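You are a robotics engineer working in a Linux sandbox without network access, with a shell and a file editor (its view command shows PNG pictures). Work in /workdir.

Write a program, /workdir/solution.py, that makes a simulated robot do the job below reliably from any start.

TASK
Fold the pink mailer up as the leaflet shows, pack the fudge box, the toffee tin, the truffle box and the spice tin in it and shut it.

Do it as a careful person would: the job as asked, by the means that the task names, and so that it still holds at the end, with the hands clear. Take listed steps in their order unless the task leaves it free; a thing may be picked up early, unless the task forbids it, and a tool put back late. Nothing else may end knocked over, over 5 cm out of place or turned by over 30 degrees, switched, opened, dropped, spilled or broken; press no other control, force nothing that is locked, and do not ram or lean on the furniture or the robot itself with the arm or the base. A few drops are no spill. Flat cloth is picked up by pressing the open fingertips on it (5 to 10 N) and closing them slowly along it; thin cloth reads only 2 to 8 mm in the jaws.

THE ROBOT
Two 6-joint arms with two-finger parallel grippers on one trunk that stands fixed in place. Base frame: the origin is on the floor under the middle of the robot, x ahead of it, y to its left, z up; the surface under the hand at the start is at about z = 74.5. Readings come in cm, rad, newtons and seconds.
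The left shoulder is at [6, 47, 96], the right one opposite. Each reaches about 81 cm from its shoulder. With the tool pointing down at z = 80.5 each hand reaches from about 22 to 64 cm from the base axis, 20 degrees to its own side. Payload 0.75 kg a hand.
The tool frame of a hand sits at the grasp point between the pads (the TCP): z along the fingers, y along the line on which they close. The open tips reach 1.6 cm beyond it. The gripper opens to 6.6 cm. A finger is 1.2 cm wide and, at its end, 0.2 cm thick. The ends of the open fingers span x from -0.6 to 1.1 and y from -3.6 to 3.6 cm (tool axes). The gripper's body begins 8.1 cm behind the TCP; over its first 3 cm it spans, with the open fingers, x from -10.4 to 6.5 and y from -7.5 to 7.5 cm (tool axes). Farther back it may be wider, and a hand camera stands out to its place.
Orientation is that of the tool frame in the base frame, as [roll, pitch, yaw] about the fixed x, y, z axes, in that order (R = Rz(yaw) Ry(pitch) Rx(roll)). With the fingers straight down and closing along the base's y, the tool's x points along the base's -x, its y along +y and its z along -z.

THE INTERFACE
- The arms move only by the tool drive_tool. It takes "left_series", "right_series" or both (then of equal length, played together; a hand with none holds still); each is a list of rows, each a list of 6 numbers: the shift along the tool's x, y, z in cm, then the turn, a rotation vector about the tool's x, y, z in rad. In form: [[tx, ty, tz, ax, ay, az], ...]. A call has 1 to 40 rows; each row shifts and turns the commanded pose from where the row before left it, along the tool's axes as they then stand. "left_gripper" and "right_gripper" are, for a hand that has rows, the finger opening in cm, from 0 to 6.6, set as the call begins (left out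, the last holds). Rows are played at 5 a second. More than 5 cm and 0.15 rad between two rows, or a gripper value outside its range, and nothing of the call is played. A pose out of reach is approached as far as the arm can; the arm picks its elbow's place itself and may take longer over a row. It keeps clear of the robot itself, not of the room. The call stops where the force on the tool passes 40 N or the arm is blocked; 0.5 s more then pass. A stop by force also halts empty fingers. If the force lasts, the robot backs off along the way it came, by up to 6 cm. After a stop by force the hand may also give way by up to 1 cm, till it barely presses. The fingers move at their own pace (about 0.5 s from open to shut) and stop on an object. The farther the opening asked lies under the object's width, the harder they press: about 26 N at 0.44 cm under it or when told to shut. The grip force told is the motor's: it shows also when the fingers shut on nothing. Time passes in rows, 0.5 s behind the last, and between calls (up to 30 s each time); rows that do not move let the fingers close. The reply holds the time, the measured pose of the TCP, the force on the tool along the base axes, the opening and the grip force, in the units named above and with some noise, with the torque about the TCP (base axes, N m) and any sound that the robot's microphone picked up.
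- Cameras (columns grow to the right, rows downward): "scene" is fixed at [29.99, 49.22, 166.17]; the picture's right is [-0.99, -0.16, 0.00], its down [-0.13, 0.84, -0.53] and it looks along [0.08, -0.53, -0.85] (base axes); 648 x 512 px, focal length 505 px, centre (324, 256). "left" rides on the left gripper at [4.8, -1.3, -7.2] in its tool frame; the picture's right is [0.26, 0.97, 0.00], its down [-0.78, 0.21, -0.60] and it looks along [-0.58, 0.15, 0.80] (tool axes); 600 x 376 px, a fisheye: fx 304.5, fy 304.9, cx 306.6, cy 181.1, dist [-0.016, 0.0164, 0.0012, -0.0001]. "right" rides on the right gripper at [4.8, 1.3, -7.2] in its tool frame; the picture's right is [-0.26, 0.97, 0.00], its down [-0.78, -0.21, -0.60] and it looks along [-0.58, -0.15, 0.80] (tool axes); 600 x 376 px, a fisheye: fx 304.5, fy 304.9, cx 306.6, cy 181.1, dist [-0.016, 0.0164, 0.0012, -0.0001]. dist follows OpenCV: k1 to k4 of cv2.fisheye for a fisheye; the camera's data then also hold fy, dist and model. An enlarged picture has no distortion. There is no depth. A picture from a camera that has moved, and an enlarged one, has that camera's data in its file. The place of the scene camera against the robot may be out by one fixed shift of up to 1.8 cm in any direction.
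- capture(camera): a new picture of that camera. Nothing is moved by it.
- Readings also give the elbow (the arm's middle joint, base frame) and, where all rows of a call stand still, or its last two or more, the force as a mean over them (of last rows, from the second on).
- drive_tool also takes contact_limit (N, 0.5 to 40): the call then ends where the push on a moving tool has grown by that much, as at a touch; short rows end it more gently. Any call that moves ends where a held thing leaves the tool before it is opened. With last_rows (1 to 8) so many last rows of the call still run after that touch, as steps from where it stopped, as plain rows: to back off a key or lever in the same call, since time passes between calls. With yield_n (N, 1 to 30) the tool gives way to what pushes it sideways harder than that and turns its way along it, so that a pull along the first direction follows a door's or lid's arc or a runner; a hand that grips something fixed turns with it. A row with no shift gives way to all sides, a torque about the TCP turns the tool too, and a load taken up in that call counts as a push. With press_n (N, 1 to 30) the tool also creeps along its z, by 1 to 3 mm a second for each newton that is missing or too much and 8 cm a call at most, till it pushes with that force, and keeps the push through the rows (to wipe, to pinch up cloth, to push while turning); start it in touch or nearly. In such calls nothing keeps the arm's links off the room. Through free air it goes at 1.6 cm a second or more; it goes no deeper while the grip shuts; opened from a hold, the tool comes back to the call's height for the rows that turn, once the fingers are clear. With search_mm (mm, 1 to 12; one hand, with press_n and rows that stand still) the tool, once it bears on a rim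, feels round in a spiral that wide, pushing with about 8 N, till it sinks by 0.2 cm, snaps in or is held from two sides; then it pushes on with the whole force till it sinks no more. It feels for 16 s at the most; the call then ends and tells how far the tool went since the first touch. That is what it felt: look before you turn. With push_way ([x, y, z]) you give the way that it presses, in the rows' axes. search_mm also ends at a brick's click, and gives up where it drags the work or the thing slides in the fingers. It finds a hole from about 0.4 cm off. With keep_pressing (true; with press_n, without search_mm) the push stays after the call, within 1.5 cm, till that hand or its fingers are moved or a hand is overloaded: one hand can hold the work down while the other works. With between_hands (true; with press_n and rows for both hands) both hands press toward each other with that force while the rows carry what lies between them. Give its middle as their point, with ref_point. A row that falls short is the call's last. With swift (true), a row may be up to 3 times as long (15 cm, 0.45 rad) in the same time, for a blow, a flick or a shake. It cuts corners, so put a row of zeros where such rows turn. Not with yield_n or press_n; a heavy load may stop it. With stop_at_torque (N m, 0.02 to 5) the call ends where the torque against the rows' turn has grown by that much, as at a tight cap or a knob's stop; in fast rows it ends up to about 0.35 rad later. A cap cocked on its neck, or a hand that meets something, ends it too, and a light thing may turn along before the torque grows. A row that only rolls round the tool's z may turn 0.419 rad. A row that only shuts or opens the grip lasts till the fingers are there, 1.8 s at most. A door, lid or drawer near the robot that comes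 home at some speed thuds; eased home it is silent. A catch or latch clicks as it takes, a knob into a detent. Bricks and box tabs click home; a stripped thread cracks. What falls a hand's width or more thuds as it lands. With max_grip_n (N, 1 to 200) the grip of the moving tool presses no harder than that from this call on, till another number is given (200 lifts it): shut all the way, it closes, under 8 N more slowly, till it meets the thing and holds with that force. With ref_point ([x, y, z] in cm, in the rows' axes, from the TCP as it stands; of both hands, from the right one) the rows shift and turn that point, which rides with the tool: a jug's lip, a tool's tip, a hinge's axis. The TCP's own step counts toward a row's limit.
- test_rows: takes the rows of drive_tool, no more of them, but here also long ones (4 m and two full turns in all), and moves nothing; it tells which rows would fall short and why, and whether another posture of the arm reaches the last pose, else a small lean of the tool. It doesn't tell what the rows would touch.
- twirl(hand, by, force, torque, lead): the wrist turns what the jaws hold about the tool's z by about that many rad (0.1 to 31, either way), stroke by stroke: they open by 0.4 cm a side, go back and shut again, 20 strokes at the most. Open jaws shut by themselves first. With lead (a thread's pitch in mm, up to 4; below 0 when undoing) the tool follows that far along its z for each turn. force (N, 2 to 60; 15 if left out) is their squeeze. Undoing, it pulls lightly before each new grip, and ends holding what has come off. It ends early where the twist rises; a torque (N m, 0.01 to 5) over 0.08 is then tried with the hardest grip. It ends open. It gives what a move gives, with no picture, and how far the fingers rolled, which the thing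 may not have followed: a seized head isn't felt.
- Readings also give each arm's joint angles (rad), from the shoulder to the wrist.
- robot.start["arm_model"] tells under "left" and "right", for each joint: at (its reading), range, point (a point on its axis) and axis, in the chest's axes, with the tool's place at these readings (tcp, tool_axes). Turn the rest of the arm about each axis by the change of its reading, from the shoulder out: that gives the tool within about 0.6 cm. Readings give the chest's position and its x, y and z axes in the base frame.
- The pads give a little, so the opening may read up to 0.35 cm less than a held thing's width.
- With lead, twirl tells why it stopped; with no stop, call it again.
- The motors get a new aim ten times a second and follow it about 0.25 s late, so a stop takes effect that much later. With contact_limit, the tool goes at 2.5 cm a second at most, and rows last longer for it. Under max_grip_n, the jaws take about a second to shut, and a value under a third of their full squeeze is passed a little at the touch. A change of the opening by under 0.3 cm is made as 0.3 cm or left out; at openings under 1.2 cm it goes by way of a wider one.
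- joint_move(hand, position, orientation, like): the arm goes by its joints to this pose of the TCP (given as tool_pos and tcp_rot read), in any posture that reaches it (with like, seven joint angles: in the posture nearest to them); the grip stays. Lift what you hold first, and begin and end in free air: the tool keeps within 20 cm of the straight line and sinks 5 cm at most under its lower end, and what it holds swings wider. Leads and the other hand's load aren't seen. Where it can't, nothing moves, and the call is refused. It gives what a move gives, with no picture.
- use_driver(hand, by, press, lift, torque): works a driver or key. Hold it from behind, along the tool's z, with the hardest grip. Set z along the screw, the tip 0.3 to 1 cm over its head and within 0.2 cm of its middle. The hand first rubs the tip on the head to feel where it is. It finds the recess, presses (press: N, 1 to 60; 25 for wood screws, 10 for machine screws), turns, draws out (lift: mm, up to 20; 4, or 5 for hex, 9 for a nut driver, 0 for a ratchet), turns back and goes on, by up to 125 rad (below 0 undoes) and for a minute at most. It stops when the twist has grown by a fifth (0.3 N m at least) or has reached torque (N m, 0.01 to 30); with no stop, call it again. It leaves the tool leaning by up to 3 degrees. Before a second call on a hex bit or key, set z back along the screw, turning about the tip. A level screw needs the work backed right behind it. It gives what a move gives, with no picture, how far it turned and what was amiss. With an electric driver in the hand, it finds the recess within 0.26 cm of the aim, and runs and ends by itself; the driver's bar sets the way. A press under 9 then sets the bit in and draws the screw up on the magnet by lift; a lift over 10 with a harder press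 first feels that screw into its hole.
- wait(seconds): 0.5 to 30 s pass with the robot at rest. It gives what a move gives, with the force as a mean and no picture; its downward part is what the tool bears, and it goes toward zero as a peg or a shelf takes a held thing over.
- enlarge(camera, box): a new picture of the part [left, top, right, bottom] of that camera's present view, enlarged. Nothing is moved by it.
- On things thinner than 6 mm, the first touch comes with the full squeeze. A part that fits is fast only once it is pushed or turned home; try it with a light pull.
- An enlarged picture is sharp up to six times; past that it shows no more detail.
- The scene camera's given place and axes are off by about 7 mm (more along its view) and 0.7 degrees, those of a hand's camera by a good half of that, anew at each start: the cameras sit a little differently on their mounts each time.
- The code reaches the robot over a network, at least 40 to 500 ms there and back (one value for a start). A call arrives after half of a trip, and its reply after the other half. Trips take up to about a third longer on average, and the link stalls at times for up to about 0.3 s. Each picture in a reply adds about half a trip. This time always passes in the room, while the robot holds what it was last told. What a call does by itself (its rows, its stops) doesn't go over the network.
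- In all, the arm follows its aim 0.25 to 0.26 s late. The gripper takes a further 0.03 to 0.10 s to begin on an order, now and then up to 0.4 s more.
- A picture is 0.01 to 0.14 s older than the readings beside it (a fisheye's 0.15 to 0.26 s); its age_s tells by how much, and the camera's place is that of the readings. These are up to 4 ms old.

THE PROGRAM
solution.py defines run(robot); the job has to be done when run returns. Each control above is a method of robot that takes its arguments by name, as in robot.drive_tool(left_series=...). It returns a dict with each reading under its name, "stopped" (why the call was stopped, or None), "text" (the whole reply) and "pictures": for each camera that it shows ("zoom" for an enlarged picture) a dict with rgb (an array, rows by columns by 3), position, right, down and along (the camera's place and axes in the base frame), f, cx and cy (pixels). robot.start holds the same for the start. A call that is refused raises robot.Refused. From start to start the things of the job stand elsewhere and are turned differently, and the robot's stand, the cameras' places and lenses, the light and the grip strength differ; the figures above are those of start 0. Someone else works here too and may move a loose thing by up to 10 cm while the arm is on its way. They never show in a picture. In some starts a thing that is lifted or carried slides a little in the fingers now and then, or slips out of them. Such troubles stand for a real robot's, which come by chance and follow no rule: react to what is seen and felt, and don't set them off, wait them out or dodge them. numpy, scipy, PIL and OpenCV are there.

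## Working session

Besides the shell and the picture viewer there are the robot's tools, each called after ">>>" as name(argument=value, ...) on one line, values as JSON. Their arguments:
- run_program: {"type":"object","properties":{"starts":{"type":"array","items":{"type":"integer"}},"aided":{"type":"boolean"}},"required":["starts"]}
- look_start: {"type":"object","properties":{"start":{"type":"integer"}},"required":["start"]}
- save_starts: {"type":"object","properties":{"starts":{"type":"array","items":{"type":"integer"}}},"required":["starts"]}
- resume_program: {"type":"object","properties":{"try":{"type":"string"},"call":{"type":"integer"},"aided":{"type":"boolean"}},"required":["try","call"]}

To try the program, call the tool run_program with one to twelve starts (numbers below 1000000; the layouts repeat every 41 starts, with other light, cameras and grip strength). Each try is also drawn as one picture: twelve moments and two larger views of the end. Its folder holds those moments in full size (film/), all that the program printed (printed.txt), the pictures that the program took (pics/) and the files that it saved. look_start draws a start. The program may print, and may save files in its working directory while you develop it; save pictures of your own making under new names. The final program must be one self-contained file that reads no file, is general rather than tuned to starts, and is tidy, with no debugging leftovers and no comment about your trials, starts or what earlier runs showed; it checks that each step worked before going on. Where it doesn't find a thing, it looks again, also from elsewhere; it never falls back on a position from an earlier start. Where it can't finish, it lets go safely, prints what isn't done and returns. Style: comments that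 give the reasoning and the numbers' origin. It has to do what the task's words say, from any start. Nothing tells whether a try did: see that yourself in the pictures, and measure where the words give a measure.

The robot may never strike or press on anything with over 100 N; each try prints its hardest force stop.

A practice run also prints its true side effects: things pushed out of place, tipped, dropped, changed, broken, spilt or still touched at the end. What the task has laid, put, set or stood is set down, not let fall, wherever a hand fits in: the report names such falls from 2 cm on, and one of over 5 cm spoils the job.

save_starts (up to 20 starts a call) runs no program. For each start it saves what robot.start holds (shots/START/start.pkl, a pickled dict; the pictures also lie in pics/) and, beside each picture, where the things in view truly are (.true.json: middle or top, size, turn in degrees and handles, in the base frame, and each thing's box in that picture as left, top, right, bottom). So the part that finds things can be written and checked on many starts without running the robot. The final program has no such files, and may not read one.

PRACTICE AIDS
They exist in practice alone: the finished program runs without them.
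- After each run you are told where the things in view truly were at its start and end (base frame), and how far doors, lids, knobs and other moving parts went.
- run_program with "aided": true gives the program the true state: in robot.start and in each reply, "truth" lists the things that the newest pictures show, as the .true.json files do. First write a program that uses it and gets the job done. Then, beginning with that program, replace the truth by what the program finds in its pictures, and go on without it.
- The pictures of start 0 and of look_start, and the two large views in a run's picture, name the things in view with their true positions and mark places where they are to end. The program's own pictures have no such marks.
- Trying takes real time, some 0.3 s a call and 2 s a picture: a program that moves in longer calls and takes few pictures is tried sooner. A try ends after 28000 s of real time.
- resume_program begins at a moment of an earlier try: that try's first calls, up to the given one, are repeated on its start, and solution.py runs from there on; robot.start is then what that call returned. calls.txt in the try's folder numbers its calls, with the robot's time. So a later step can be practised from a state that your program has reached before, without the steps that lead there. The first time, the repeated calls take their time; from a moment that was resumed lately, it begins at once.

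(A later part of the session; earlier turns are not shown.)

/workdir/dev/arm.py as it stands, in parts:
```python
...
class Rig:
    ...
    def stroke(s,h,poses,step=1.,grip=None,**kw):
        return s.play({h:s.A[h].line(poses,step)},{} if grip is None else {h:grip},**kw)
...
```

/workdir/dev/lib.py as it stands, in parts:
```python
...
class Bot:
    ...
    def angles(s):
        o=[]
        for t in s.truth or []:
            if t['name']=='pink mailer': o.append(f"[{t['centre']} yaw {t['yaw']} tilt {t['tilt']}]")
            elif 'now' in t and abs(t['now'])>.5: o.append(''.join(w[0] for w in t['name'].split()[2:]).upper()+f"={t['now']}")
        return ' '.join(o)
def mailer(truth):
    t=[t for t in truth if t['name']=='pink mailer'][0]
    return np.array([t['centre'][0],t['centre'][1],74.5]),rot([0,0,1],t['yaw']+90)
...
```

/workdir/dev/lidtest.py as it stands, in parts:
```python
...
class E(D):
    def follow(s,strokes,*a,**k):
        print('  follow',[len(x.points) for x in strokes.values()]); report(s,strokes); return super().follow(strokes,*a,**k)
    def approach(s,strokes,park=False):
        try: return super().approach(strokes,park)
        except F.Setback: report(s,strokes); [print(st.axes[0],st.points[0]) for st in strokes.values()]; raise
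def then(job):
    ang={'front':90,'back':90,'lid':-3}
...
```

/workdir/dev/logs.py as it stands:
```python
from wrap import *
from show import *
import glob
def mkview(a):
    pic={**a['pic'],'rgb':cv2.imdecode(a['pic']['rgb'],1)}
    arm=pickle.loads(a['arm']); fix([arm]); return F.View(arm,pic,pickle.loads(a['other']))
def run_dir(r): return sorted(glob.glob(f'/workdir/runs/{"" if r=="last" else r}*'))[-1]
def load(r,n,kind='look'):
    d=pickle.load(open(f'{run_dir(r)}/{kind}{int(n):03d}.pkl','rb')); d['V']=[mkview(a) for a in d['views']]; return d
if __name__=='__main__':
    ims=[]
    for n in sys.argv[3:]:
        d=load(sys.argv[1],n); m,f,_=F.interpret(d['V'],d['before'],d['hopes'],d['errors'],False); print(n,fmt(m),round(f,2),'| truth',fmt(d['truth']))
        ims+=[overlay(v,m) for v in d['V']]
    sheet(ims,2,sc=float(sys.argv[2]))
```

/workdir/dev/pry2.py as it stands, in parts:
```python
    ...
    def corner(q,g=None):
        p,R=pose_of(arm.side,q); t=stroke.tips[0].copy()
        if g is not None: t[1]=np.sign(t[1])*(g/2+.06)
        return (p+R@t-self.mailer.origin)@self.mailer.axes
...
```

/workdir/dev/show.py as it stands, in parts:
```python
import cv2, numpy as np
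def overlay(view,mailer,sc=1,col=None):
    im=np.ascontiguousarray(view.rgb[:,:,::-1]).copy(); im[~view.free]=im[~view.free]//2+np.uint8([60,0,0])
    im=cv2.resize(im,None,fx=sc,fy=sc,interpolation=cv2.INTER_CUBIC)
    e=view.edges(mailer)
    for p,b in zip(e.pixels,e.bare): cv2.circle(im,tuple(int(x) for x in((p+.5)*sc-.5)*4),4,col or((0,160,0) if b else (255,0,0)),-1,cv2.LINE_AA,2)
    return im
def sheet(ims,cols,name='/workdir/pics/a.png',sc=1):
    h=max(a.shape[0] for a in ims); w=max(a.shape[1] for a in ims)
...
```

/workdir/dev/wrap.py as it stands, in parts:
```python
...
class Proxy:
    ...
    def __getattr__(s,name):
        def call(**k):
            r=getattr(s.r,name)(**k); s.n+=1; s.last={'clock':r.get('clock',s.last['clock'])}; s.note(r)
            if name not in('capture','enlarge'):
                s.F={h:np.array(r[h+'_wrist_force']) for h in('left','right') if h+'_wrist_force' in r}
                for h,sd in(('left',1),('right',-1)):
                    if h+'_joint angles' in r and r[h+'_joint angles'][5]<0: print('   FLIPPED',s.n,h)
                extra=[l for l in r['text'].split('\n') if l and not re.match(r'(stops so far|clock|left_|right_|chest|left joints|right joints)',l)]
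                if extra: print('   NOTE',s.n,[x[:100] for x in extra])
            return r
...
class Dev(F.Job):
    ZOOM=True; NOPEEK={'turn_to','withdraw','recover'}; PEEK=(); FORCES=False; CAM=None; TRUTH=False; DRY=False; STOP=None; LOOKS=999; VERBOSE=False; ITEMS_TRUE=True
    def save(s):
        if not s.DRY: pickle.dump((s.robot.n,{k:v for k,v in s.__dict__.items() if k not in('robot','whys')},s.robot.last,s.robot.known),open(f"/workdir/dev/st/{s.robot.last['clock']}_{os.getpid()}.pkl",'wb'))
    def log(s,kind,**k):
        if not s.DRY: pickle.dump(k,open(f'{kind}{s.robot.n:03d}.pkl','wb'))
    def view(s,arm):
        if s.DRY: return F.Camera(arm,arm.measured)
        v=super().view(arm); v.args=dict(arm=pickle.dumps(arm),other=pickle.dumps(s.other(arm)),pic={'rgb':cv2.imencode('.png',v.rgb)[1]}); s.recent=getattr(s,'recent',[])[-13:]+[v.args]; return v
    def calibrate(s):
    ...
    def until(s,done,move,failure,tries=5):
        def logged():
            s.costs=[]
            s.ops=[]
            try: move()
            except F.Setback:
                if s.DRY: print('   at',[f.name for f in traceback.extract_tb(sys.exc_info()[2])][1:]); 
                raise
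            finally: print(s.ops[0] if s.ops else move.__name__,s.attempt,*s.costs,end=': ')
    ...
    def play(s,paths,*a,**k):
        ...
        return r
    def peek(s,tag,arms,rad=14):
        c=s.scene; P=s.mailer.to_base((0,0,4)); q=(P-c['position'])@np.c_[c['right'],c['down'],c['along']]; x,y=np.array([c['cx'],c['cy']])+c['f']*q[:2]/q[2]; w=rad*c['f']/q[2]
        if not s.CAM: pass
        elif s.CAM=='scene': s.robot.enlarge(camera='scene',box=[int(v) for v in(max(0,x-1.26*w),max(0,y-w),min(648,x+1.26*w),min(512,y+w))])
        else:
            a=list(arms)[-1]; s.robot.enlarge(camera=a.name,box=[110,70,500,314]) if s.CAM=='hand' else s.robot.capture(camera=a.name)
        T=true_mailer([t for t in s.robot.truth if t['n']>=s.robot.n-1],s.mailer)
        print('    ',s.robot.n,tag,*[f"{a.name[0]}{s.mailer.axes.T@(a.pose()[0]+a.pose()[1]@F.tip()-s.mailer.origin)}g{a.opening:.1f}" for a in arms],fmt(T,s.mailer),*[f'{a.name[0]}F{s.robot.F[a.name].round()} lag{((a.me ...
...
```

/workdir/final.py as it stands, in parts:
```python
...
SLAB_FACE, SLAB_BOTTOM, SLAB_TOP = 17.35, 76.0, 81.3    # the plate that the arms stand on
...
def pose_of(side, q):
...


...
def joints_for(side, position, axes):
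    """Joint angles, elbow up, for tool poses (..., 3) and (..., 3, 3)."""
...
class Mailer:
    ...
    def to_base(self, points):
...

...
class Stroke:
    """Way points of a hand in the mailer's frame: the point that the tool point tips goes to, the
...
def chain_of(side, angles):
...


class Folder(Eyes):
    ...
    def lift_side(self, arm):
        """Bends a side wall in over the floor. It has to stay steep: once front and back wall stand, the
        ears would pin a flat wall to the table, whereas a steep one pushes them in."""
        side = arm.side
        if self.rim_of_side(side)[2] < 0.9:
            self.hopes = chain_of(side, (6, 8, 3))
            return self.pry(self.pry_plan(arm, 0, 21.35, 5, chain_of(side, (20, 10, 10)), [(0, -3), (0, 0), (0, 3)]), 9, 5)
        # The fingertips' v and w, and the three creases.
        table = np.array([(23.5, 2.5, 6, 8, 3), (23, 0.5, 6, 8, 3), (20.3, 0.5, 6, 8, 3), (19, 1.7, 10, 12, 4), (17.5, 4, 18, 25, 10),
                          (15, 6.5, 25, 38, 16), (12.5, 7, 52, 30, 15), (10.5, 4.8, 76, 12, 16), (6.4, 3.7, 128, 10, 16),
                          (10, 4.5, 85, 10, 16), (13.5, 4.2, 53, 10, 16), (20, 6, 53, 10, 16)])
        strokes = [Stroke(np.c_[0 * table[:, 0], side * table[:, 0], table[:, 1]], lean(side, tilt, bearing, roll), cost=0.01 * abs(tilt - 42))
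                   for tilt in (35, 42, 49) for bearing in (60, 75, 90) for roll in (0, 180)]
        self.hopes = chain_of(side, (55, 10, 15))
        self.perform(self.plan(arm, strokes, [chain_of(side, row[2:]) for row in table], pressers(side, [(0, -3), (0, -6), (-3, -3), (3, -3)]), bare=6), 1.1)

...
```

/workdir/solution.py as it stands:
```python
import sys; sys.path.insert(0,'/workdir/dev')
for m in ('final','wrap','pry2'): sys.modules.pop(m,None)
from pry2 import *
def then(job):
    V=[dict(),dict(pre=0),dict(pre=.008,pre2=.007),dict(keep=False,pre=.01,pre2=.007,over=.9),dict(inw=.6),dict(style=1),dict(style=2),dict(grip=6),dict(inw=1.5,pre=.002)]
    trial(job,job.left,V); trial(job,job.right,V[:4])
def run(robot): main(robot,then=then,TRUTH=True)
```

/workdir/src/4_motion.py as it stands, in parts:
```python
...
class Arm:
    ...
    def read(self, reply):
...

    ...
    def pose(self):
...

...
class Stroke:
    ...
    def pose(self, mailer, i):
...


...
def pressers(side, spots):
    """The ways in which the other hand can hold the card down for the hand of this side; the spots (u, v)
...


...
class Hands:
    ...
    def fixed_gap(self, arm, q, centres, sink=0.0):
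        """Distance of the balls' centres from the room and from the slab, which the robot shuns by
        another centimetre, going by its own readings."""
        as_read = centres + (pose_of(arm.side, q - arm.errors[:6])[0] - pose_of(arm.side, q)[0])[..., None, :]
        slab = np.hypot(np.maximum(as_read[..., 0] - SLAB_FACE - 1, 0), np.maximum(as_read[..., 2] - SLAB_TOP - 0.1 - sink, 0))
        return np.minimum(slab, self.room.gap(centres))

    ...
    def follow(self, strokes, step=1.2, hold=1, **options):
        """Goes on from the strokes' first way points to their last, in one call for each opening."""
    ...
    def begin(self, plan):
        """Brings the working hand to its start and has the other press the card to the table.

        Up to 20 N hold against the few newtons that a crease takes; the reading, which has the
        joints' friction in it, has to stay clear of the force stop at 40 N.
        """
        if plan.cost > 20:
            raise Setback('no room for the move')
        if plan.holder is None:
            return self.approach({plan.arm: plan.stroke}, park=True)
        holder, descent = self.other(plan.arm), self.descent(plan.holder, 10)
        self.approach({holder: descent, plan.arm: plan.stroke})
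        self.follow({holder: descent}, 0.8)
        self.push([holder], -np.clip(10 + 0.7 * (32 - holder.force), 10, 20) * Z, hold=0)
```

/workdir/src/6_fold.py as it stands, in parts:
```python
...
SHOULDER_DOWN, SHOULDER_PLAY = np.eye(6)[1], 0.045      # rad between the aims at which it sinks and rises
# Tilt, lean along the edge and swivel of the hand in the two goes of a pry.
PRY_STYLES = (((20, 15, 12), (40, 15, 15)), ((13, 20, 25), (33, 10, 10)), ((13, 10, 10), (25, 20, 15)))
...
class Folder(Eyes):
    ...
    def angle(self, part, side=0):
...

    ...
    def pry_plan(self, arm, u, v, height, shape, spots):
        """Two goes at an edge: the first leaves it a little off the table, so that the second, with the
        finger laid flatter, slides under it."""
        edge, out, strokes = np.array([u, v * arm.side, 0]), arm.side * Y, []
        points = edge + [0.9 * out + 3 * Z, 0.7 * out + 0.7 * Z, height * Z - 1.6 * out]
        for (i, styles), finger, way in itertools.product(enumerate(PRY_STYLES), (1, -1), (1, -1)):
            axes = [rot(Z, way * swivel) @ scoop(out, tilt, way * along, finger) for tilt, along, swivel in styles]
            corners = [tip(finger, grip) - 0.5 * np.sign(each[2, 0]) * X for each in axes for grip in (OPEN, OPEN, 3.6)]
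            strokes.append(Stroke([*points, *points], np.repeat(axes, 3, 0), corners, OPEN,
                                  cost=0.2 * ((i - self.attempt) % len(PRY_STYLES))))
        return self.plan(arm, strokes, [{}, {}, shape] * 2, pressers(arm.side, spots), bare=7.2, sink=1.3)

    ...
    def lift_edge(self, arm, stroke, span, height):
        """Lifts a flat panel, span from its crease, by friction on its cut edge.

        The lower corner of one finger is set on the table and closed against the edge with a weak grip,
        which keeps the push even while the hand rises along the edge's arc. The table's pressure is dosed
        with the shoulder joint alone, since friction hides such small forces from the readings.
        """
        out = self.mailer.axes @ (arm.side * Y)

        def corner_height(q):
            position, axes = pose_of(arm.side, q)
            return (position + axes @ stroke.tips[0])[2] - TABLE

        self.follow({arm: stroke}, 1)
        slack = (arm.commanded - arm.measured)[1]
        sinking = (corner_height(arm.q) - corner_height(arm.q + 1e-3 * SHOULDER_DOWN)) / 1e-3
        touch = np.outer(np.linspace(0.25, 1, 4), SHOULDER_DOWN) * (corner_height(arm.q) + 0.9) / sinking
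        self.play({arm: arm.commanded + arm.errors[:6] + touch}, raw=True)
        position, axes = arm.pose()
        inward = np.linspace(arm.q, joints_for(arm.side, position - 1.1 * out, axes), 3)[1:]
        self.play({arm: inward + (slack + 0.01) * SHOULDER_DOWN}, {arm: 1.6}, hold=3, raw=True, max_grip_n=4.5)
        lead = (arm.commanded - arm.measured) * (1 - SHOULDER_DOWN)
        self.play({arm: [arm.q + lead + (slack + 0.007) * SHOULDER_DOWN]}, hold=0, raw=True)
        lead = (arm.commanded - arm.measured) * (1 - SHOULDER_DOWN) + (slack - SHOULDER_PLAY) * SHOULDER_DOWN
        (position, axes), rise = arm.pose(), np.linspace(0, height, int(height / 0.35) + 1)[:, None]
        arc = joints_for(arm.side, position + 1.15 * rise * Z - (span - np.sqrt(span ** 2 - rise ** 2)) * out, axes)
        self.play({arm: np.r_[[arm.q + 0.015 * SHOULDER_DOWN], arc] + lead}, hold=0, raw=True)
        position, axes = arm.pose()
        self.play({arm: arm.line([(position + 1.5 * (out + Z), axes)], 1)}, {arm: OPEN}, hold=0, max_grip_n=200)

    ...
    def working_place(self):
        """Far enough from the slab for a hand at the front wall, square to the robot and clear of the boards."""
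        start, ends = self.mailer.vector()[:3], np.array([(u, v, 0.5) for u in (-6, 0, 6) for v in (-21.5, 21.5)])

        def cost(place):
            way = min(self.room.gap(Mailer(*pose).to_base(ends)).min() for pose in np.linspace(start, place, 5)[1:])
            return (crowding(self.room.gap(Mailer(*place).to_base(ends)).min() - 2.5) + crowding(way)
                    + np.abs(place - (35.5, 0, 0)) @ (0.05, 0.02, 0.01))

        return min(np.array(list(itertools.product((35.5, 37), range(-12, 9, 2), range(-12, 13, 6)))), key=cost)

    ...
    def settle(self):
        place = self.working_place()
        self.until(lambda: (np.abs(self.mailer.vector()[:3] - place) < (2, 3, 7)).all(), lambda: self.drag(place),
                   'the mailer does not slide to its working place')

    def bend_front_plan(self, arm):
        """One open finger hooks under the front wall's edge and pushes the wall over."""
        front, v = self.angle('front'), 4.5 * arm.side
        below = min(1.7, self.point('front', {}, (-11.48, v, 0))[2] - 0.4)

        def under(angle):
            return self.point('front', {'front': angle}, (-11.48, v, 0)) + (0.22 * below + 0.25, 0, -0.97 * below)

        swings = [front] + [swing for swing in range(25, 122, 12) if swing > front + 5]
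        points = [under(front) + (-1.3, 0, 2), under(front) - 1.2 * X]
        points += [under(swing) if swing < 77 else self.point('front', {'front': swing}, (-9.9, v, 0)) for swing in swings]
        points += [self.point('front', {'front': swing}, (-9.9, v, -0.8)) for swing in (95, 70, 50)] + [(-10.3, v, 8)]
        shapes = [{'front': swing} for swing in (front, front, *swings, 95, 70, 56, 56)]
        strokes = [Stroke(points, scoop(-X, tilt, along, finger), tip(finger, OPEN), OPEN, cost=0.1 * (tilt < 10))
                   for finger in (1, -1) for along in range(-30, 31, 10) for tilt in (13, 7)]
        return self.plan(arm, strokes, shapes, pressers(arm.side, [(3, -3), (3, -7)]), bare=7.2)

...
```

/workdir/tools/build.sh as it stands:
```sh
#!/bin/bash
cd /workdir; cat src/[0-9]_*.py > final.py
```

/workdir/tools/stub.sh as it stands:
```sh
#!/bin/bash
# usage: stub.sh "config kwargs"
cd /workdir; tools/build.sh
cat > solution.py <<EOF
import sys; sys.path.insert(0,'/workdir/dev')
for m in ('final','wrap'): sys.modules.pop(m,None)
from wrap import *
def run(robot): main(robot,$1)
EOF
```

```bash
cd /workdir; python3 - <<'EOF'
import re
def sub(f,a,b,n=1):
    s=open(f).read(); assert s.count(a)>=1,(f,a); open(f,'w').write(s.replace(a,b) if n==0 else s.replace(a,b,n))
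f='src/6_fold.py'
s=open(f).read()
a=s.index("        def corner_height(q):"); b=s.index("        lead = (arm.commanded - arm.measured) * (1 - SHOULDER_DOWN) + (slack - SHOULDER_PLAY)")
s=s[:a]+'''        def corner(q):
            """How far the finger's corner is beside the edge and above the table."""
            position, axes = pose_of(arm.side, q)
            return np.array([out, Z]) @ (position + axes @ stroke.tips[0] - self.mailer.to_base(stroke.points[1])) + PRY_HOVER

        self.follow({arm: stroke}, 1)
        lead = arm.commanded - arm.measured
        slack, sinking = lead[1], (corner(arm.q) - corner(arm.q + 1e-3 * SHOULDER_DOWN))[1] / 1e-3
        touch = np.outer(np.linspace(0.25, 1, 4), SHOULDER_DOWN) * (corner(arm.q)[1] + 0.55) / sinking
        self.play({arm: arm.commanded + arm.errors[:6] + touch}, raw=True)
        position, axes = arm.pose()
        inward = np.linspace(arm.q, joints_for(arm.side, position - max(corner(arm.q)[0] - 0.3, 0) * out, axes), 4)
        self.play({arm: inward + lead + 0.002 * SHOULDER_DOWN}, {arm: 1.6}, hold=3, raw=True, max_grip_n=4.5)
        lead = (arm.commanded - arm.measured) * (1 - SHOULDER_DOWN)
        self.play({arm: [arm.q + lead + (slack + 0.004) * SHOULDER_DOWN]}, hold=0, raw=True)
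'''+s[b:]
s=s.replace("points = edge + [0.9 * out + 3 * Z, 0.7 * out + 0.7 * Z, height * Z - 1.6 * out]","points = edge + [1.5 * out + 3 * Z, PRY_HOVER @ (out, Z), height * Z - 1.6 * out]")
s=s.replace("# Tilt, lean along the edge","PRY_HOVER = np.array([1.1, 0.7])                        # beside an edge and above the table, clear of the hand's error\n# Tilt, lean along the edge")
s=s.replace("(place - (35.5, 0, 0))","(place - (36.5, 0, 0))").replace("itertools.product((35.5, 37), range","itertools.product((36.5, 38), range")
s=s.replace("- place) < (2, 3, 7)).all()","- place) < (1.3, 3, 6)).all()")
s=s.replace("front, v = self.angle('front'), 4.5 * arm.side","front, v = self.angle('front'), 2.8 * arm.side")
s=s.replace("pressers(arm.side, [(3, -3), (3, -7)]), bare=7.2)","pressers(arm.side, [(3, 0), (3, -3), (3, -7)]), bare=7.2)")
open(f,'w').write(s)
f='src/4_motion.py'
sub(f,"""        as_read = centres + (pose_of(arm.side, q - arm.errors[:6])[0] - pose_of(arm.side, q)[0])[..., None, :]
        slab = np.hypot(np.maximum(as_read[..., 0] - SLAB_FACE - 1, 0)""","""        (position, axes), (read_position, read_axes) = pose_of(arm.side, q), pose_of(arm.side, q - arm.errors[:6])
        as_read = read_position[:, None] + (centres - position[:, None]) @ axes @ np.swapaxes(read_axes, 1, 2)
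        slab = np.hypot(np.maximum(as_read[..., 0] - SLAB_FACE - 1.2, 0)""")
sub(f,"np.clip(10 + 0.7 * (32 - holder.force), 10, 20)","np.clip(10 + 0.7 * (28 - holder.force), 8, 18)")
sub(f,"Up to 20 N hold","Up to 18 N hold")
f='dev/wrap.py'
sub(f,"    def peek(s,tag","""    def follow(s,strokes,*a,**k):
        stack=[f.name for f in traceback.extract_stack()]
        if s.DRY or not any(n in stack for n in s.SPLIT) or 'begin' in stack or 'lift_edge' in stack: return super().follow(strokes,*a,**k)
        n=len(next(iter(strokes.values())).points)
        for i in range(1,n): super().follow({arm:st[i-1:i+1] for arm,st in strokes.items()},*a,**k)
    def peek(s,tag""")
sub(f,"PEEK=(); FORCES","PEEK=(); SPLIT=(); FORCES")
EOF
grep -n "fixed_gap" src/*.py | cut -c1-170; tools/stub.sh "STOP='lock_sides',VERBOSE=2.5,LOOKS=3,TRUTH=True,PEEK=('perform',),SPLIT=('perform',),CAM='scene'"; STOP=pack tools/py tools/dry.py 12 | cut -c1-600; ls dev/st | wc -l
```

```text
src/4_motion.py:197:    def fixed_gap(self, arm, q, centres, sink=0.0):
src/4_motion.py:208:        gap = np.minimum(np.minimum(self.mailer.gap(centres), centres[..., 2] - TABLE), self.fixed_gap(arm, q, centres))
src/4_motion.py:289:            fixed.append(np.minimum(table, self.fixed_gap(arm, q[:, i], centres, sink)) - radii)
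src/7_close.py:20:            room = np.minimum(self.mailer.gap(centres), self.fixed_gap(arm, q[None], centres)) - radii
== 12
pry 0 l1.4 l0.4 r1.3 r0.5: tilt 1 l1.4 l0.6 r1.3: drag 0: pry 0 l0.5 l0.3 r0.4 r0.2: tilt 1 l0.5 l0.3 r0.4: bend_front_plan 2 l0.7 r0.7: fold_ear 0 l0.5: fold_ear 0 l0.5: fold_ear 0 r0.5: fold_ear 0 r0.5: lift_side 0 l0.2: lift_side 1 l0.5: lift_side 0 r0.3: lift_side 1 r1.1: turn 0: turn 0 r0.3 r0.1: lock_second_side 0 l0.6 l0.1: END 192 520.4
 cpu 26
172
```

>>> resume_program(try="125_start12", call=213, aided=true)

```text
start 12: the program ran to its end; ended at 662 s after 85 calls; force stops 0; side effects: none; picture: runs/130_start12/film.png
truly, at the start (base frame, cm): pink mailer middle [26.0, 0.0, 74.6], turned -89.0 degrees; fudge box middle [28.1, 47.3, 76.3], turned -178.0 degrees; pink mailer inside top [26.4, 0.0, 74.8], turned -89.0 degrees; toffee tin middle [27.8, 38.3, 76.3], turned 171.0 degrees; truffle box middle [35.9, -30.6, 76.3], turned 111.0 degrees; spice tin middle [27.3, -33.3, 76.3], turned 100.0 degrees; pink mailer right back ear middle [34.6, -11.3, 74.6], turned to 0.0 degrees (shut 90.0, open 0.0); pink mailer right outer wall middle [26.2, -12.3, 74.6], turned to -0.0 degrees (shut 90.0, open 0.0); pink mailer right lid wing middle [43.2, -10.0, 74.6], turned to 0.0 degrees (shut 90.0, open 0.0); pink mailer right wall top middle [26.3, -15.5, 74.6], turned to 0.0 degrees (shut 90.0, open 0.0); pink mailer back wall middle [34.5, 0.2, 74.6], turned to -0.0 degrees (shut 90.0, open 0.0); pink mailer right inner wall middle [26.4, -18.7, 74.6], turned to 0.0 degrees (shut 90.0, open 0.0); pink mailer lid middle [42.9, 0.4, 74.6], turned to -0.0 degrees (shut 90.0, open 0.0); pink mailer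 right front ear middle [17.8, -11.7, 74.6], turned to -0.0 degrees (shut 90.0, open 0.0); pink mailer front wall middle [17.4, -0.2, 74.6], turned to 0.0 degrees (shut 90.0, open 0.0); pink mailer tuck flap middle [50.9, 0.6, 74.6], turned to -0.0 degrees (shut 90.0, open 0.0)
truly, at the end (base frame, cm): pink mailer middle [34.7, 3.3, 74.6], turned -75.0 degrees; fudge box middle [28.1, 47.3, 76.3], turned -178.0 degrees; pink mailer inside top [35.1, 3.4, 74.8], turned -75.0 degrees; toffee tin middle [27.8, 38.3, 76.3], turned 171.0 degrees; truffle box middle [35.9, -30.6, 76.3], turned 111.0 degrees; spice tin middle [27.3, -33.3, 76.3], turned 100.0 degrees; pink mailer front wall middle [27.0, 1.3, 76.3], turned to 35.1 degrees (shut 90.0, open 0.0); pink mailer right front ear middle [30.8, -7.4, 78.3], turned to 81.4 degrees (shut 90.0, open 0.0); pink mailer left lid wing middle [45.9, 16.9, 82.1], turned to 0.3 degrees (shut 90.0, open 0.0); pink mailer left back ear middle [38.5, 14.0, 78.3], turned to 79.5 degrees (shut 90.0, open 0.0); pink mailer left front ear middle [26.0, 10.9, 78.2], turned to 76.9 degrees (shut 90.0, open 0.0); pink mailer tuck flap middle [54.0, 8.3, 87.7], turned to 0.1 degrees (shut 90.0, open 0.0); pink mailer lid middle [48.4, 6.9, 82.1], turned to 6.5 degrees (shut 90.0, open 0.0); pink mailer left inner wall middle [30.4, 19.9, 78.0], turned to 13.1 degrees (shut 90.0, open 0.0); pink mailer right outer wall middle [37.8, -8.5, 74.7], turned to 0.0 degrees (shut 90.0, open 0.0); pink mailer left wall top middle [30.9, 18.2, 75.3], turned to 40.3 degrees (shut 90.0, open 0.0)
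truly, parts that move: pink mailer right back ear turns from 90 (shut) to 0 (open) degrees: 0 at the start, 0 to 85.5 on the way, 85.3 at the end; pink mailer right outer wall turns from 90 (shut) to 0 (open) degrees: -0 at the start, -0 to 0.2 on the way, 0 at the end; pink mailer right lid wing turns from 90 (shut) to 0 (open) degrees: 0 at the start, -3.6 to 0 on the way, -3.6 at the end; pink mailer right wall top turns from 90 (shut) to 0 (open) degrees: 0 at the start, -0.1 to 0 on the way, -0.1 at the end; pink mailer back wall turns from 90 (shut) to 0 (open) degrees: -0 at the start, -0 to 38.2 on the way, 37.9 at the end; pink mailer right inner wall turns from 90 (shut) to 0 (open) degrees: 0 at the start, 0 to 0.1 on the way, 0.1 at the end; pink mailer lid turns from 90 (shut) to 0 (open) degrees: -0 at the start, -0 to 6.5 on the way, 6.5 at the end; pink mailer right front ear turns from 90 (shut) to 0 (open) degrees: -0 at the start, -0 to 81.7 on the way, 81.4 at the end
resumed 213 0.006 raise_sides [34.3,4.5,14] front=36 back=37 lid=8 LB=81 LF=78 RB=86 RF=82 RW=-3
lift_side 0 l0.3:  233 t556 [34.4,3.8,15] LT=7 | 0.64 [-0.1  0.5 -1.1] 
 236 t562 [34.4,3.8,15] LT=7 | 0.64 [-0.1  0.6 -0.9] 
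     239 follow r[-0.1 -3.   0.5]g0.0 [34.4,3.8,15] LT=7 LI=4
     241 push r[-0.1 -3.   0.5]g0.0 [34.4,3.8,15] LT=7 LI=4
     243 follow l[ 0.1 22.9  0.6]g0.0 [34.4,3.8,15] LT=7 LI=4
     245 follow l[ 0.  20.6  0.5]g0.0 [34.4,3.8,15] LT=7 LI=4
     247 follow l[ 0.  20.   1.3]g0.0 [34.5,3.4,15] LT=12
     249 follow l[ 0.1 17.7  4.2]g0.0 [34.6,3.1,15] LT=27 LI=30
     251 follow l[ 0.2 15.3  6.6]g0.0 [34.6,3.1,15] LO=17 LT=29 LI=32
     253 follow l[ 0.1 12.7  7. ]g0.0 [34.6,3.1,15] LO=21 LT=50 LI=34
     255 follow l[ 0.1 10.7  5.1]g0.0 [34.6,3.1,15] LO=15 LT=88 LI=33
     257 follow l[-0.   6.4  3.9]g0.0 [34.6,3.2,15] LO=6 LT=53 LI=16
     259 follow l[ 0.1 10.   4.4]g0.0 [34.6,3.2,15] LO=6 LT=53 LI=16
     261 follow l[ 0.  13.4  4.2]g0.0 [34.6,3.2,15] LO=5 LT=44 LI=14
     263 follow l[ 0.  20.1  6.2]g0.0 [34.6,3.2,15] LT=40 LI=12
lift_side 1 l1.1:  267 t611 [34.7,3.3,15] LT=40 LI=12 | 0.67  VIS LT=26/40 LI=28/12
     270 follow r[-0.  -3.   0.5]g0.0 [34.7,3.3,15] 
     272 push r[-0.  -3.   0.5]g0.0 [34.7,3.3,15] 
     274 follow l[-0.1 23.   0.6]g0.0 [34.7,3.3,15] 
     276 follow l[-0.  20.4  0.6]g0.0 [34.7,3.3,15] 
     278 follow l[-0.  19.1  1.9]g0.0 [34.7,3.3,15] 
     280 follow l[-0.  17.5  4.1]g0.0 [34.7,3.3,15] LT=44
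     282 follow l[ 0.1 15.2  6.6]g0.0 [34.7,3.3,15] LO=10 LT=62 LI=17
     284 follow l[-0.  12.7  7.1]g0.0 [34.7,3.3,15] LO=7 LT=53 LI=16
     286 follow l[-0.1 10.6  4.9]g0.0 [34.7,3.2,15] LO=7 LT=53 LI=16
     288 follow l[0.1 6.6 3.7]g0.0 [34.7,3.2,15] LO=7 LT=53 LI=16
     290 follow l[ 0.1 10.   4.7]g0.0 [34.7,3.2,15] LO=7 LT=53 LI=16
     292 follow l[ 0.  13.5  4.5]g0.0 [34.7,3.2,15] LT=49 LI=15
     294 follow l[ 0.  20.   6.2]g0.0 [34.7,3.2,15] 
lift_side 2 l1.1:  298 t661 [34.7,3.3,15]  | 0.64 [-0.1  0.5 -1. ] VIS LT=25/40 LI=30/13
```

```bash
cd /workdir
python3 - <<'EOF'
f='/workdir/src/6_fold.py'
s=open(f).read()
a=s.index("        # The fingertips' v and w, and the three creases."); b=s.index("        strokes = [Stroke(np.c_[0 * table[:, 0], side * table[:, 0]")
s=s[:a]+'''        # The fingertips' v and w, and the three creases. The rim is curled up first, so that the fingers then
        # fit under the outer wall itself; pushed farther out, the chain would roll up instead of rising.
        curl = [(23, 0.5, 6, 8, 3), (20.3, 0.5, 6, 8, 3), (19, 1.7, 10, 12, 4), (17.5, 4, 12, 25, 18), (15, 6.5, 22, 33, 24),
                (12.8, 7, 35, 40, 24), (15.3, 5.8, 22, 28, 20), (17.5, 3.3, 15, 22, 15)]
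        swing = [(18, 0.7, 15, 22, 15), (16.3, 0.5, 15, 26, 18), (15.1, 1.35, 20, 26, 18), (13.9, 2.8, 33, 22, 15), (12.1, 4.15, 58, 22, 15),
                 (9.3, 4.85, 92, 22, 15), (6.4, 3.8, 128, 22, 15), (10, 4.5, 85, 22, 15), (13.5, 4, 53, 22, 15), (20, 5, 53, 22, 15)]
        is_curled = sum(self.mailer.angles[name] for name in chain_of(side, range(3))) > 42
        table = np.array([(23.5, 2.5, 6, 8, 3)] + curl * (not is_curled) + swing)
'''+s[b:]
s=s.replace("self.hopes = chain_of(side, (55, 10, 15))","self.hopes = chain_of(side, (55, 22, 15))")
open(f,'w').write(s)
EOF
tools/build.sh; tools/py dev/logs.py 125_start3 0.8 254 268; ls runs/125_start3/pics | sed -n '1,400p' | tr '\n' ' ' | cut -c1-100; diff <(sed -n '/def roll_in/,/def lock_second_side/p' runs/123_start5/final_used.txt) <(sed -n '/def roll_in/,/def lock_second_side/p' final.py) | cut -c1-200
```

```text
254 [25.3,-0.6,-178] front=92 back=77 LO=50 LT=13 LI=4 LB=81 LF=75 RO=50 RT=18 RI=5 RB=77 RF=81 RW=3 0.65 | truth [25.5,-0.7,-178] front=90 back=76 LO=50~ LT=13 LI=4 LB=80~ LF=86 RO=49 RT=18 RI=5 RB=77 RF=86 RW=3
268 [22.9,-0.3,-180] front=92 back=91 LO=54 LT=85 LI=13 LB=81 LF=87 RO=49 RT=18 RI=5 RB=80 RF=86 RW=3 0.63 | truth [23.2,-0.6,-180 TILT1] front=89 back=90 LO=60 LT=37 LI=66 LB=87 LF=87 RO=48 RT=18 RI=5 RB=86 RF=86 RW=3
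000_left.json 000_left.png 000_right.json 000_right.png 000_scene.json 000_scene.png 002_left.json 0
1c1
<     def roll_in(self, arm, side):
---
>     def roll_in(self, arm, side, midway):
21c21,23
<         self.follow({arm: plan.stroke}, 1)
---
>         self.follow({arm: plan.stroke[:4]}, 1)
>         midway()
>         self.follow({arm: plan.stroke[3:]}, 1)
35c37
<     def lock_side(self, holder, side):
---
>     def lock_side(self, holder, side, midway=lambda: None):
37c39
<         self.roll_in(self.other(holder), side)
---
>         self.roll_in(self.other(holder), side, midway)
41a44,51
>     def back_against_slab(self):
>         position, axes = pose_of(1, self.left.goal)
>         hold = Stroke([(position - self.mailer.origin) @ self.mailer.axes], self.mailer.axes.T @ axes, tips=0)
>         self.carry(self.left, hold, np.array([AT_SLAB, self.mailer.origin[1], self.nearest_turn(180)]))
>         self.mailer = self.mailer.folded({'back': 90})
>         for _ in range(2):
>             self.push([self.left], -10 * X - 4 * Z, hold=2)
> 
44c54,55
<         is free to hold: so it pinches the front wall and backs the back wall against the slab."""
---
>         is free to hold: so it pinches the front wall and backs the back wall against the slab, the last
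>         bit of the way only when the side wall has passed the edge of the lid's wing."""
46,49c57,58
<         yaw = self.nearest_turn(180)
<         at_slab, clear = np.array([SLAB_FACE + HALF_DEPTH + CARD / 2, 0, yaw]), np.array([33, 0, yaw])
<         stroke = max((self.front_grasp(-3.5, lean(-1, 35, 90, roll)) for roll in (90, -90)),
<                      key=lambda stroke: stroke.axes[0, 2, 0] + 5 * min(self.carry_margin(self.left, stroke, at_slab), 0.1))
---
>         near, clear = (np.array([x, 0, self.nearest_turn(180)]) for x in (AT_SLAB + 1.4, 33))
>         stroke = self.front_grasp(-5.5, lean(-1, 15, 90, -90))
53,57c62,65
<             self.carry(self.left, stroke, at_slab)
<             self.mailer, self.hopes = self.mailer.folded({'front': 90, 'back': 90}), {'front': 90, 'back': 90}
<             for _ in range(2):
<                 self.push([self.left], -10 * X - 4 * Z, hold=2)
<             self.lock_side(self.left, 1)
---
>             self.carry(self.left, stroke, near)
>             self.hopes = {'front': 90, 'back': 79}
>             self.mailer = self.mailer.folded(self.hopes)
>             self.lock_side(self.left, 1, self.back_against_slab)
```

View /workdir/pics/a.png

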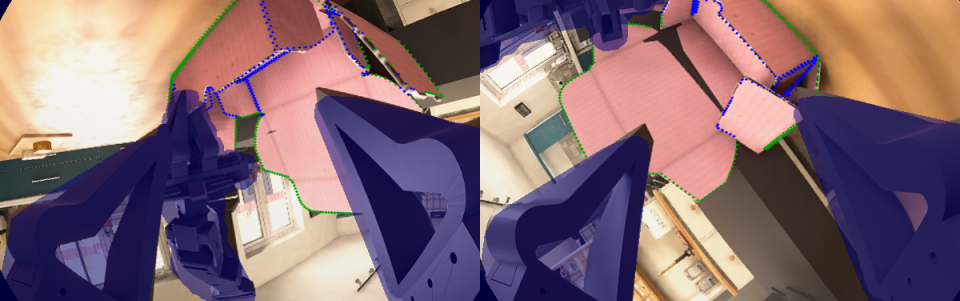

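```bash
cd /workdir; python3 - <<'EOF'
f='dev/wrap.py'
s=open(f).read()
s=s.replace("""        def logged():
            s.costs=[]
""","""        def logged():
            s.costs=[]
            if s.attempt>=s.MAXTRY.get(s.stage,99): print('ABORT'); raise SystemExit
""")
s=s.replace("PEEK=(); SPLIT=();","PEEK=(); SPLIT=(); MAXTRY={};")
s=s.replace("def follow(s,strokes,*a,**k):","def follow(s,strokes,*a,**k):")
# quieter notes
s=s.replace("print('   NOTE',s.n,[x[:100] for x in extra])","print('   NOTE',s.n,*[x[:70] for x in extra if 'force on the tool passed' not in x])")
open(f,'w').write(s)
EOF
tools/stub.sh "VERBOSE=3,TRUTH=True,PEEK=('roll_in',),SPLIT=('roll_in',),CAM='scene',MAXTRY={'lock_sides':1,'raise_sides':4,'fold_ears':3,'raise_front_wall':6,'raise_back_wall':5,'shut':7,'pack':3}"; STOP=pack tools/py tools/dry.py 0 7 | cut -c1-700
```

```text
== 0
pry 0 l1.2 l0.5 r1.2 r0.7: tilt 1 l1.2 r1.2 r0.7: drag 0: pry 0 l0.4 l0.2 r0.4 r0.2: tilt 1 l0.4 r0.4 r0.2: bend_front_plan 2 l0.7 r0.7: fold_ear 0 l0.5: fold_ear 0 l0.4: fold_ear 0 r0.5: fold_ear 0 r0.5: lift_side 0 l0.2: lift_side 1 l1.0: lift_side 0 r0.2: lift_side 1 r1.1: turn 0: turn 0 r0.3 r0.1: lock_second_side 0 l0.6 l0.1: END 194 524.0
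 cpu 29
== 7
pry 0 l1.5 l0.7 r1.4 r0.7: tilt 1 l1.5 l0.5 r1.4: drag 0: pry 0 l0.6 l0.2 r0.4 r0.2: tilt 1 l0.6 l0.3 r0.4: bend_front_plan 2 l0.7 r0.6: fold_ear 0 l0.8: fold_ear 0 l0.9: fold_ear 0 r0.5: fold_ear 0 r0.4: lift_side 0 l0.2: lift_side 1 l1.1: lift_side 0 r0.2: lift_side 1 r1.2: turn 0: turn 0 r0.3 r0.1: lock_second_side 0 l0.6 l0.1: END 196 531.8
 cpu 29
```

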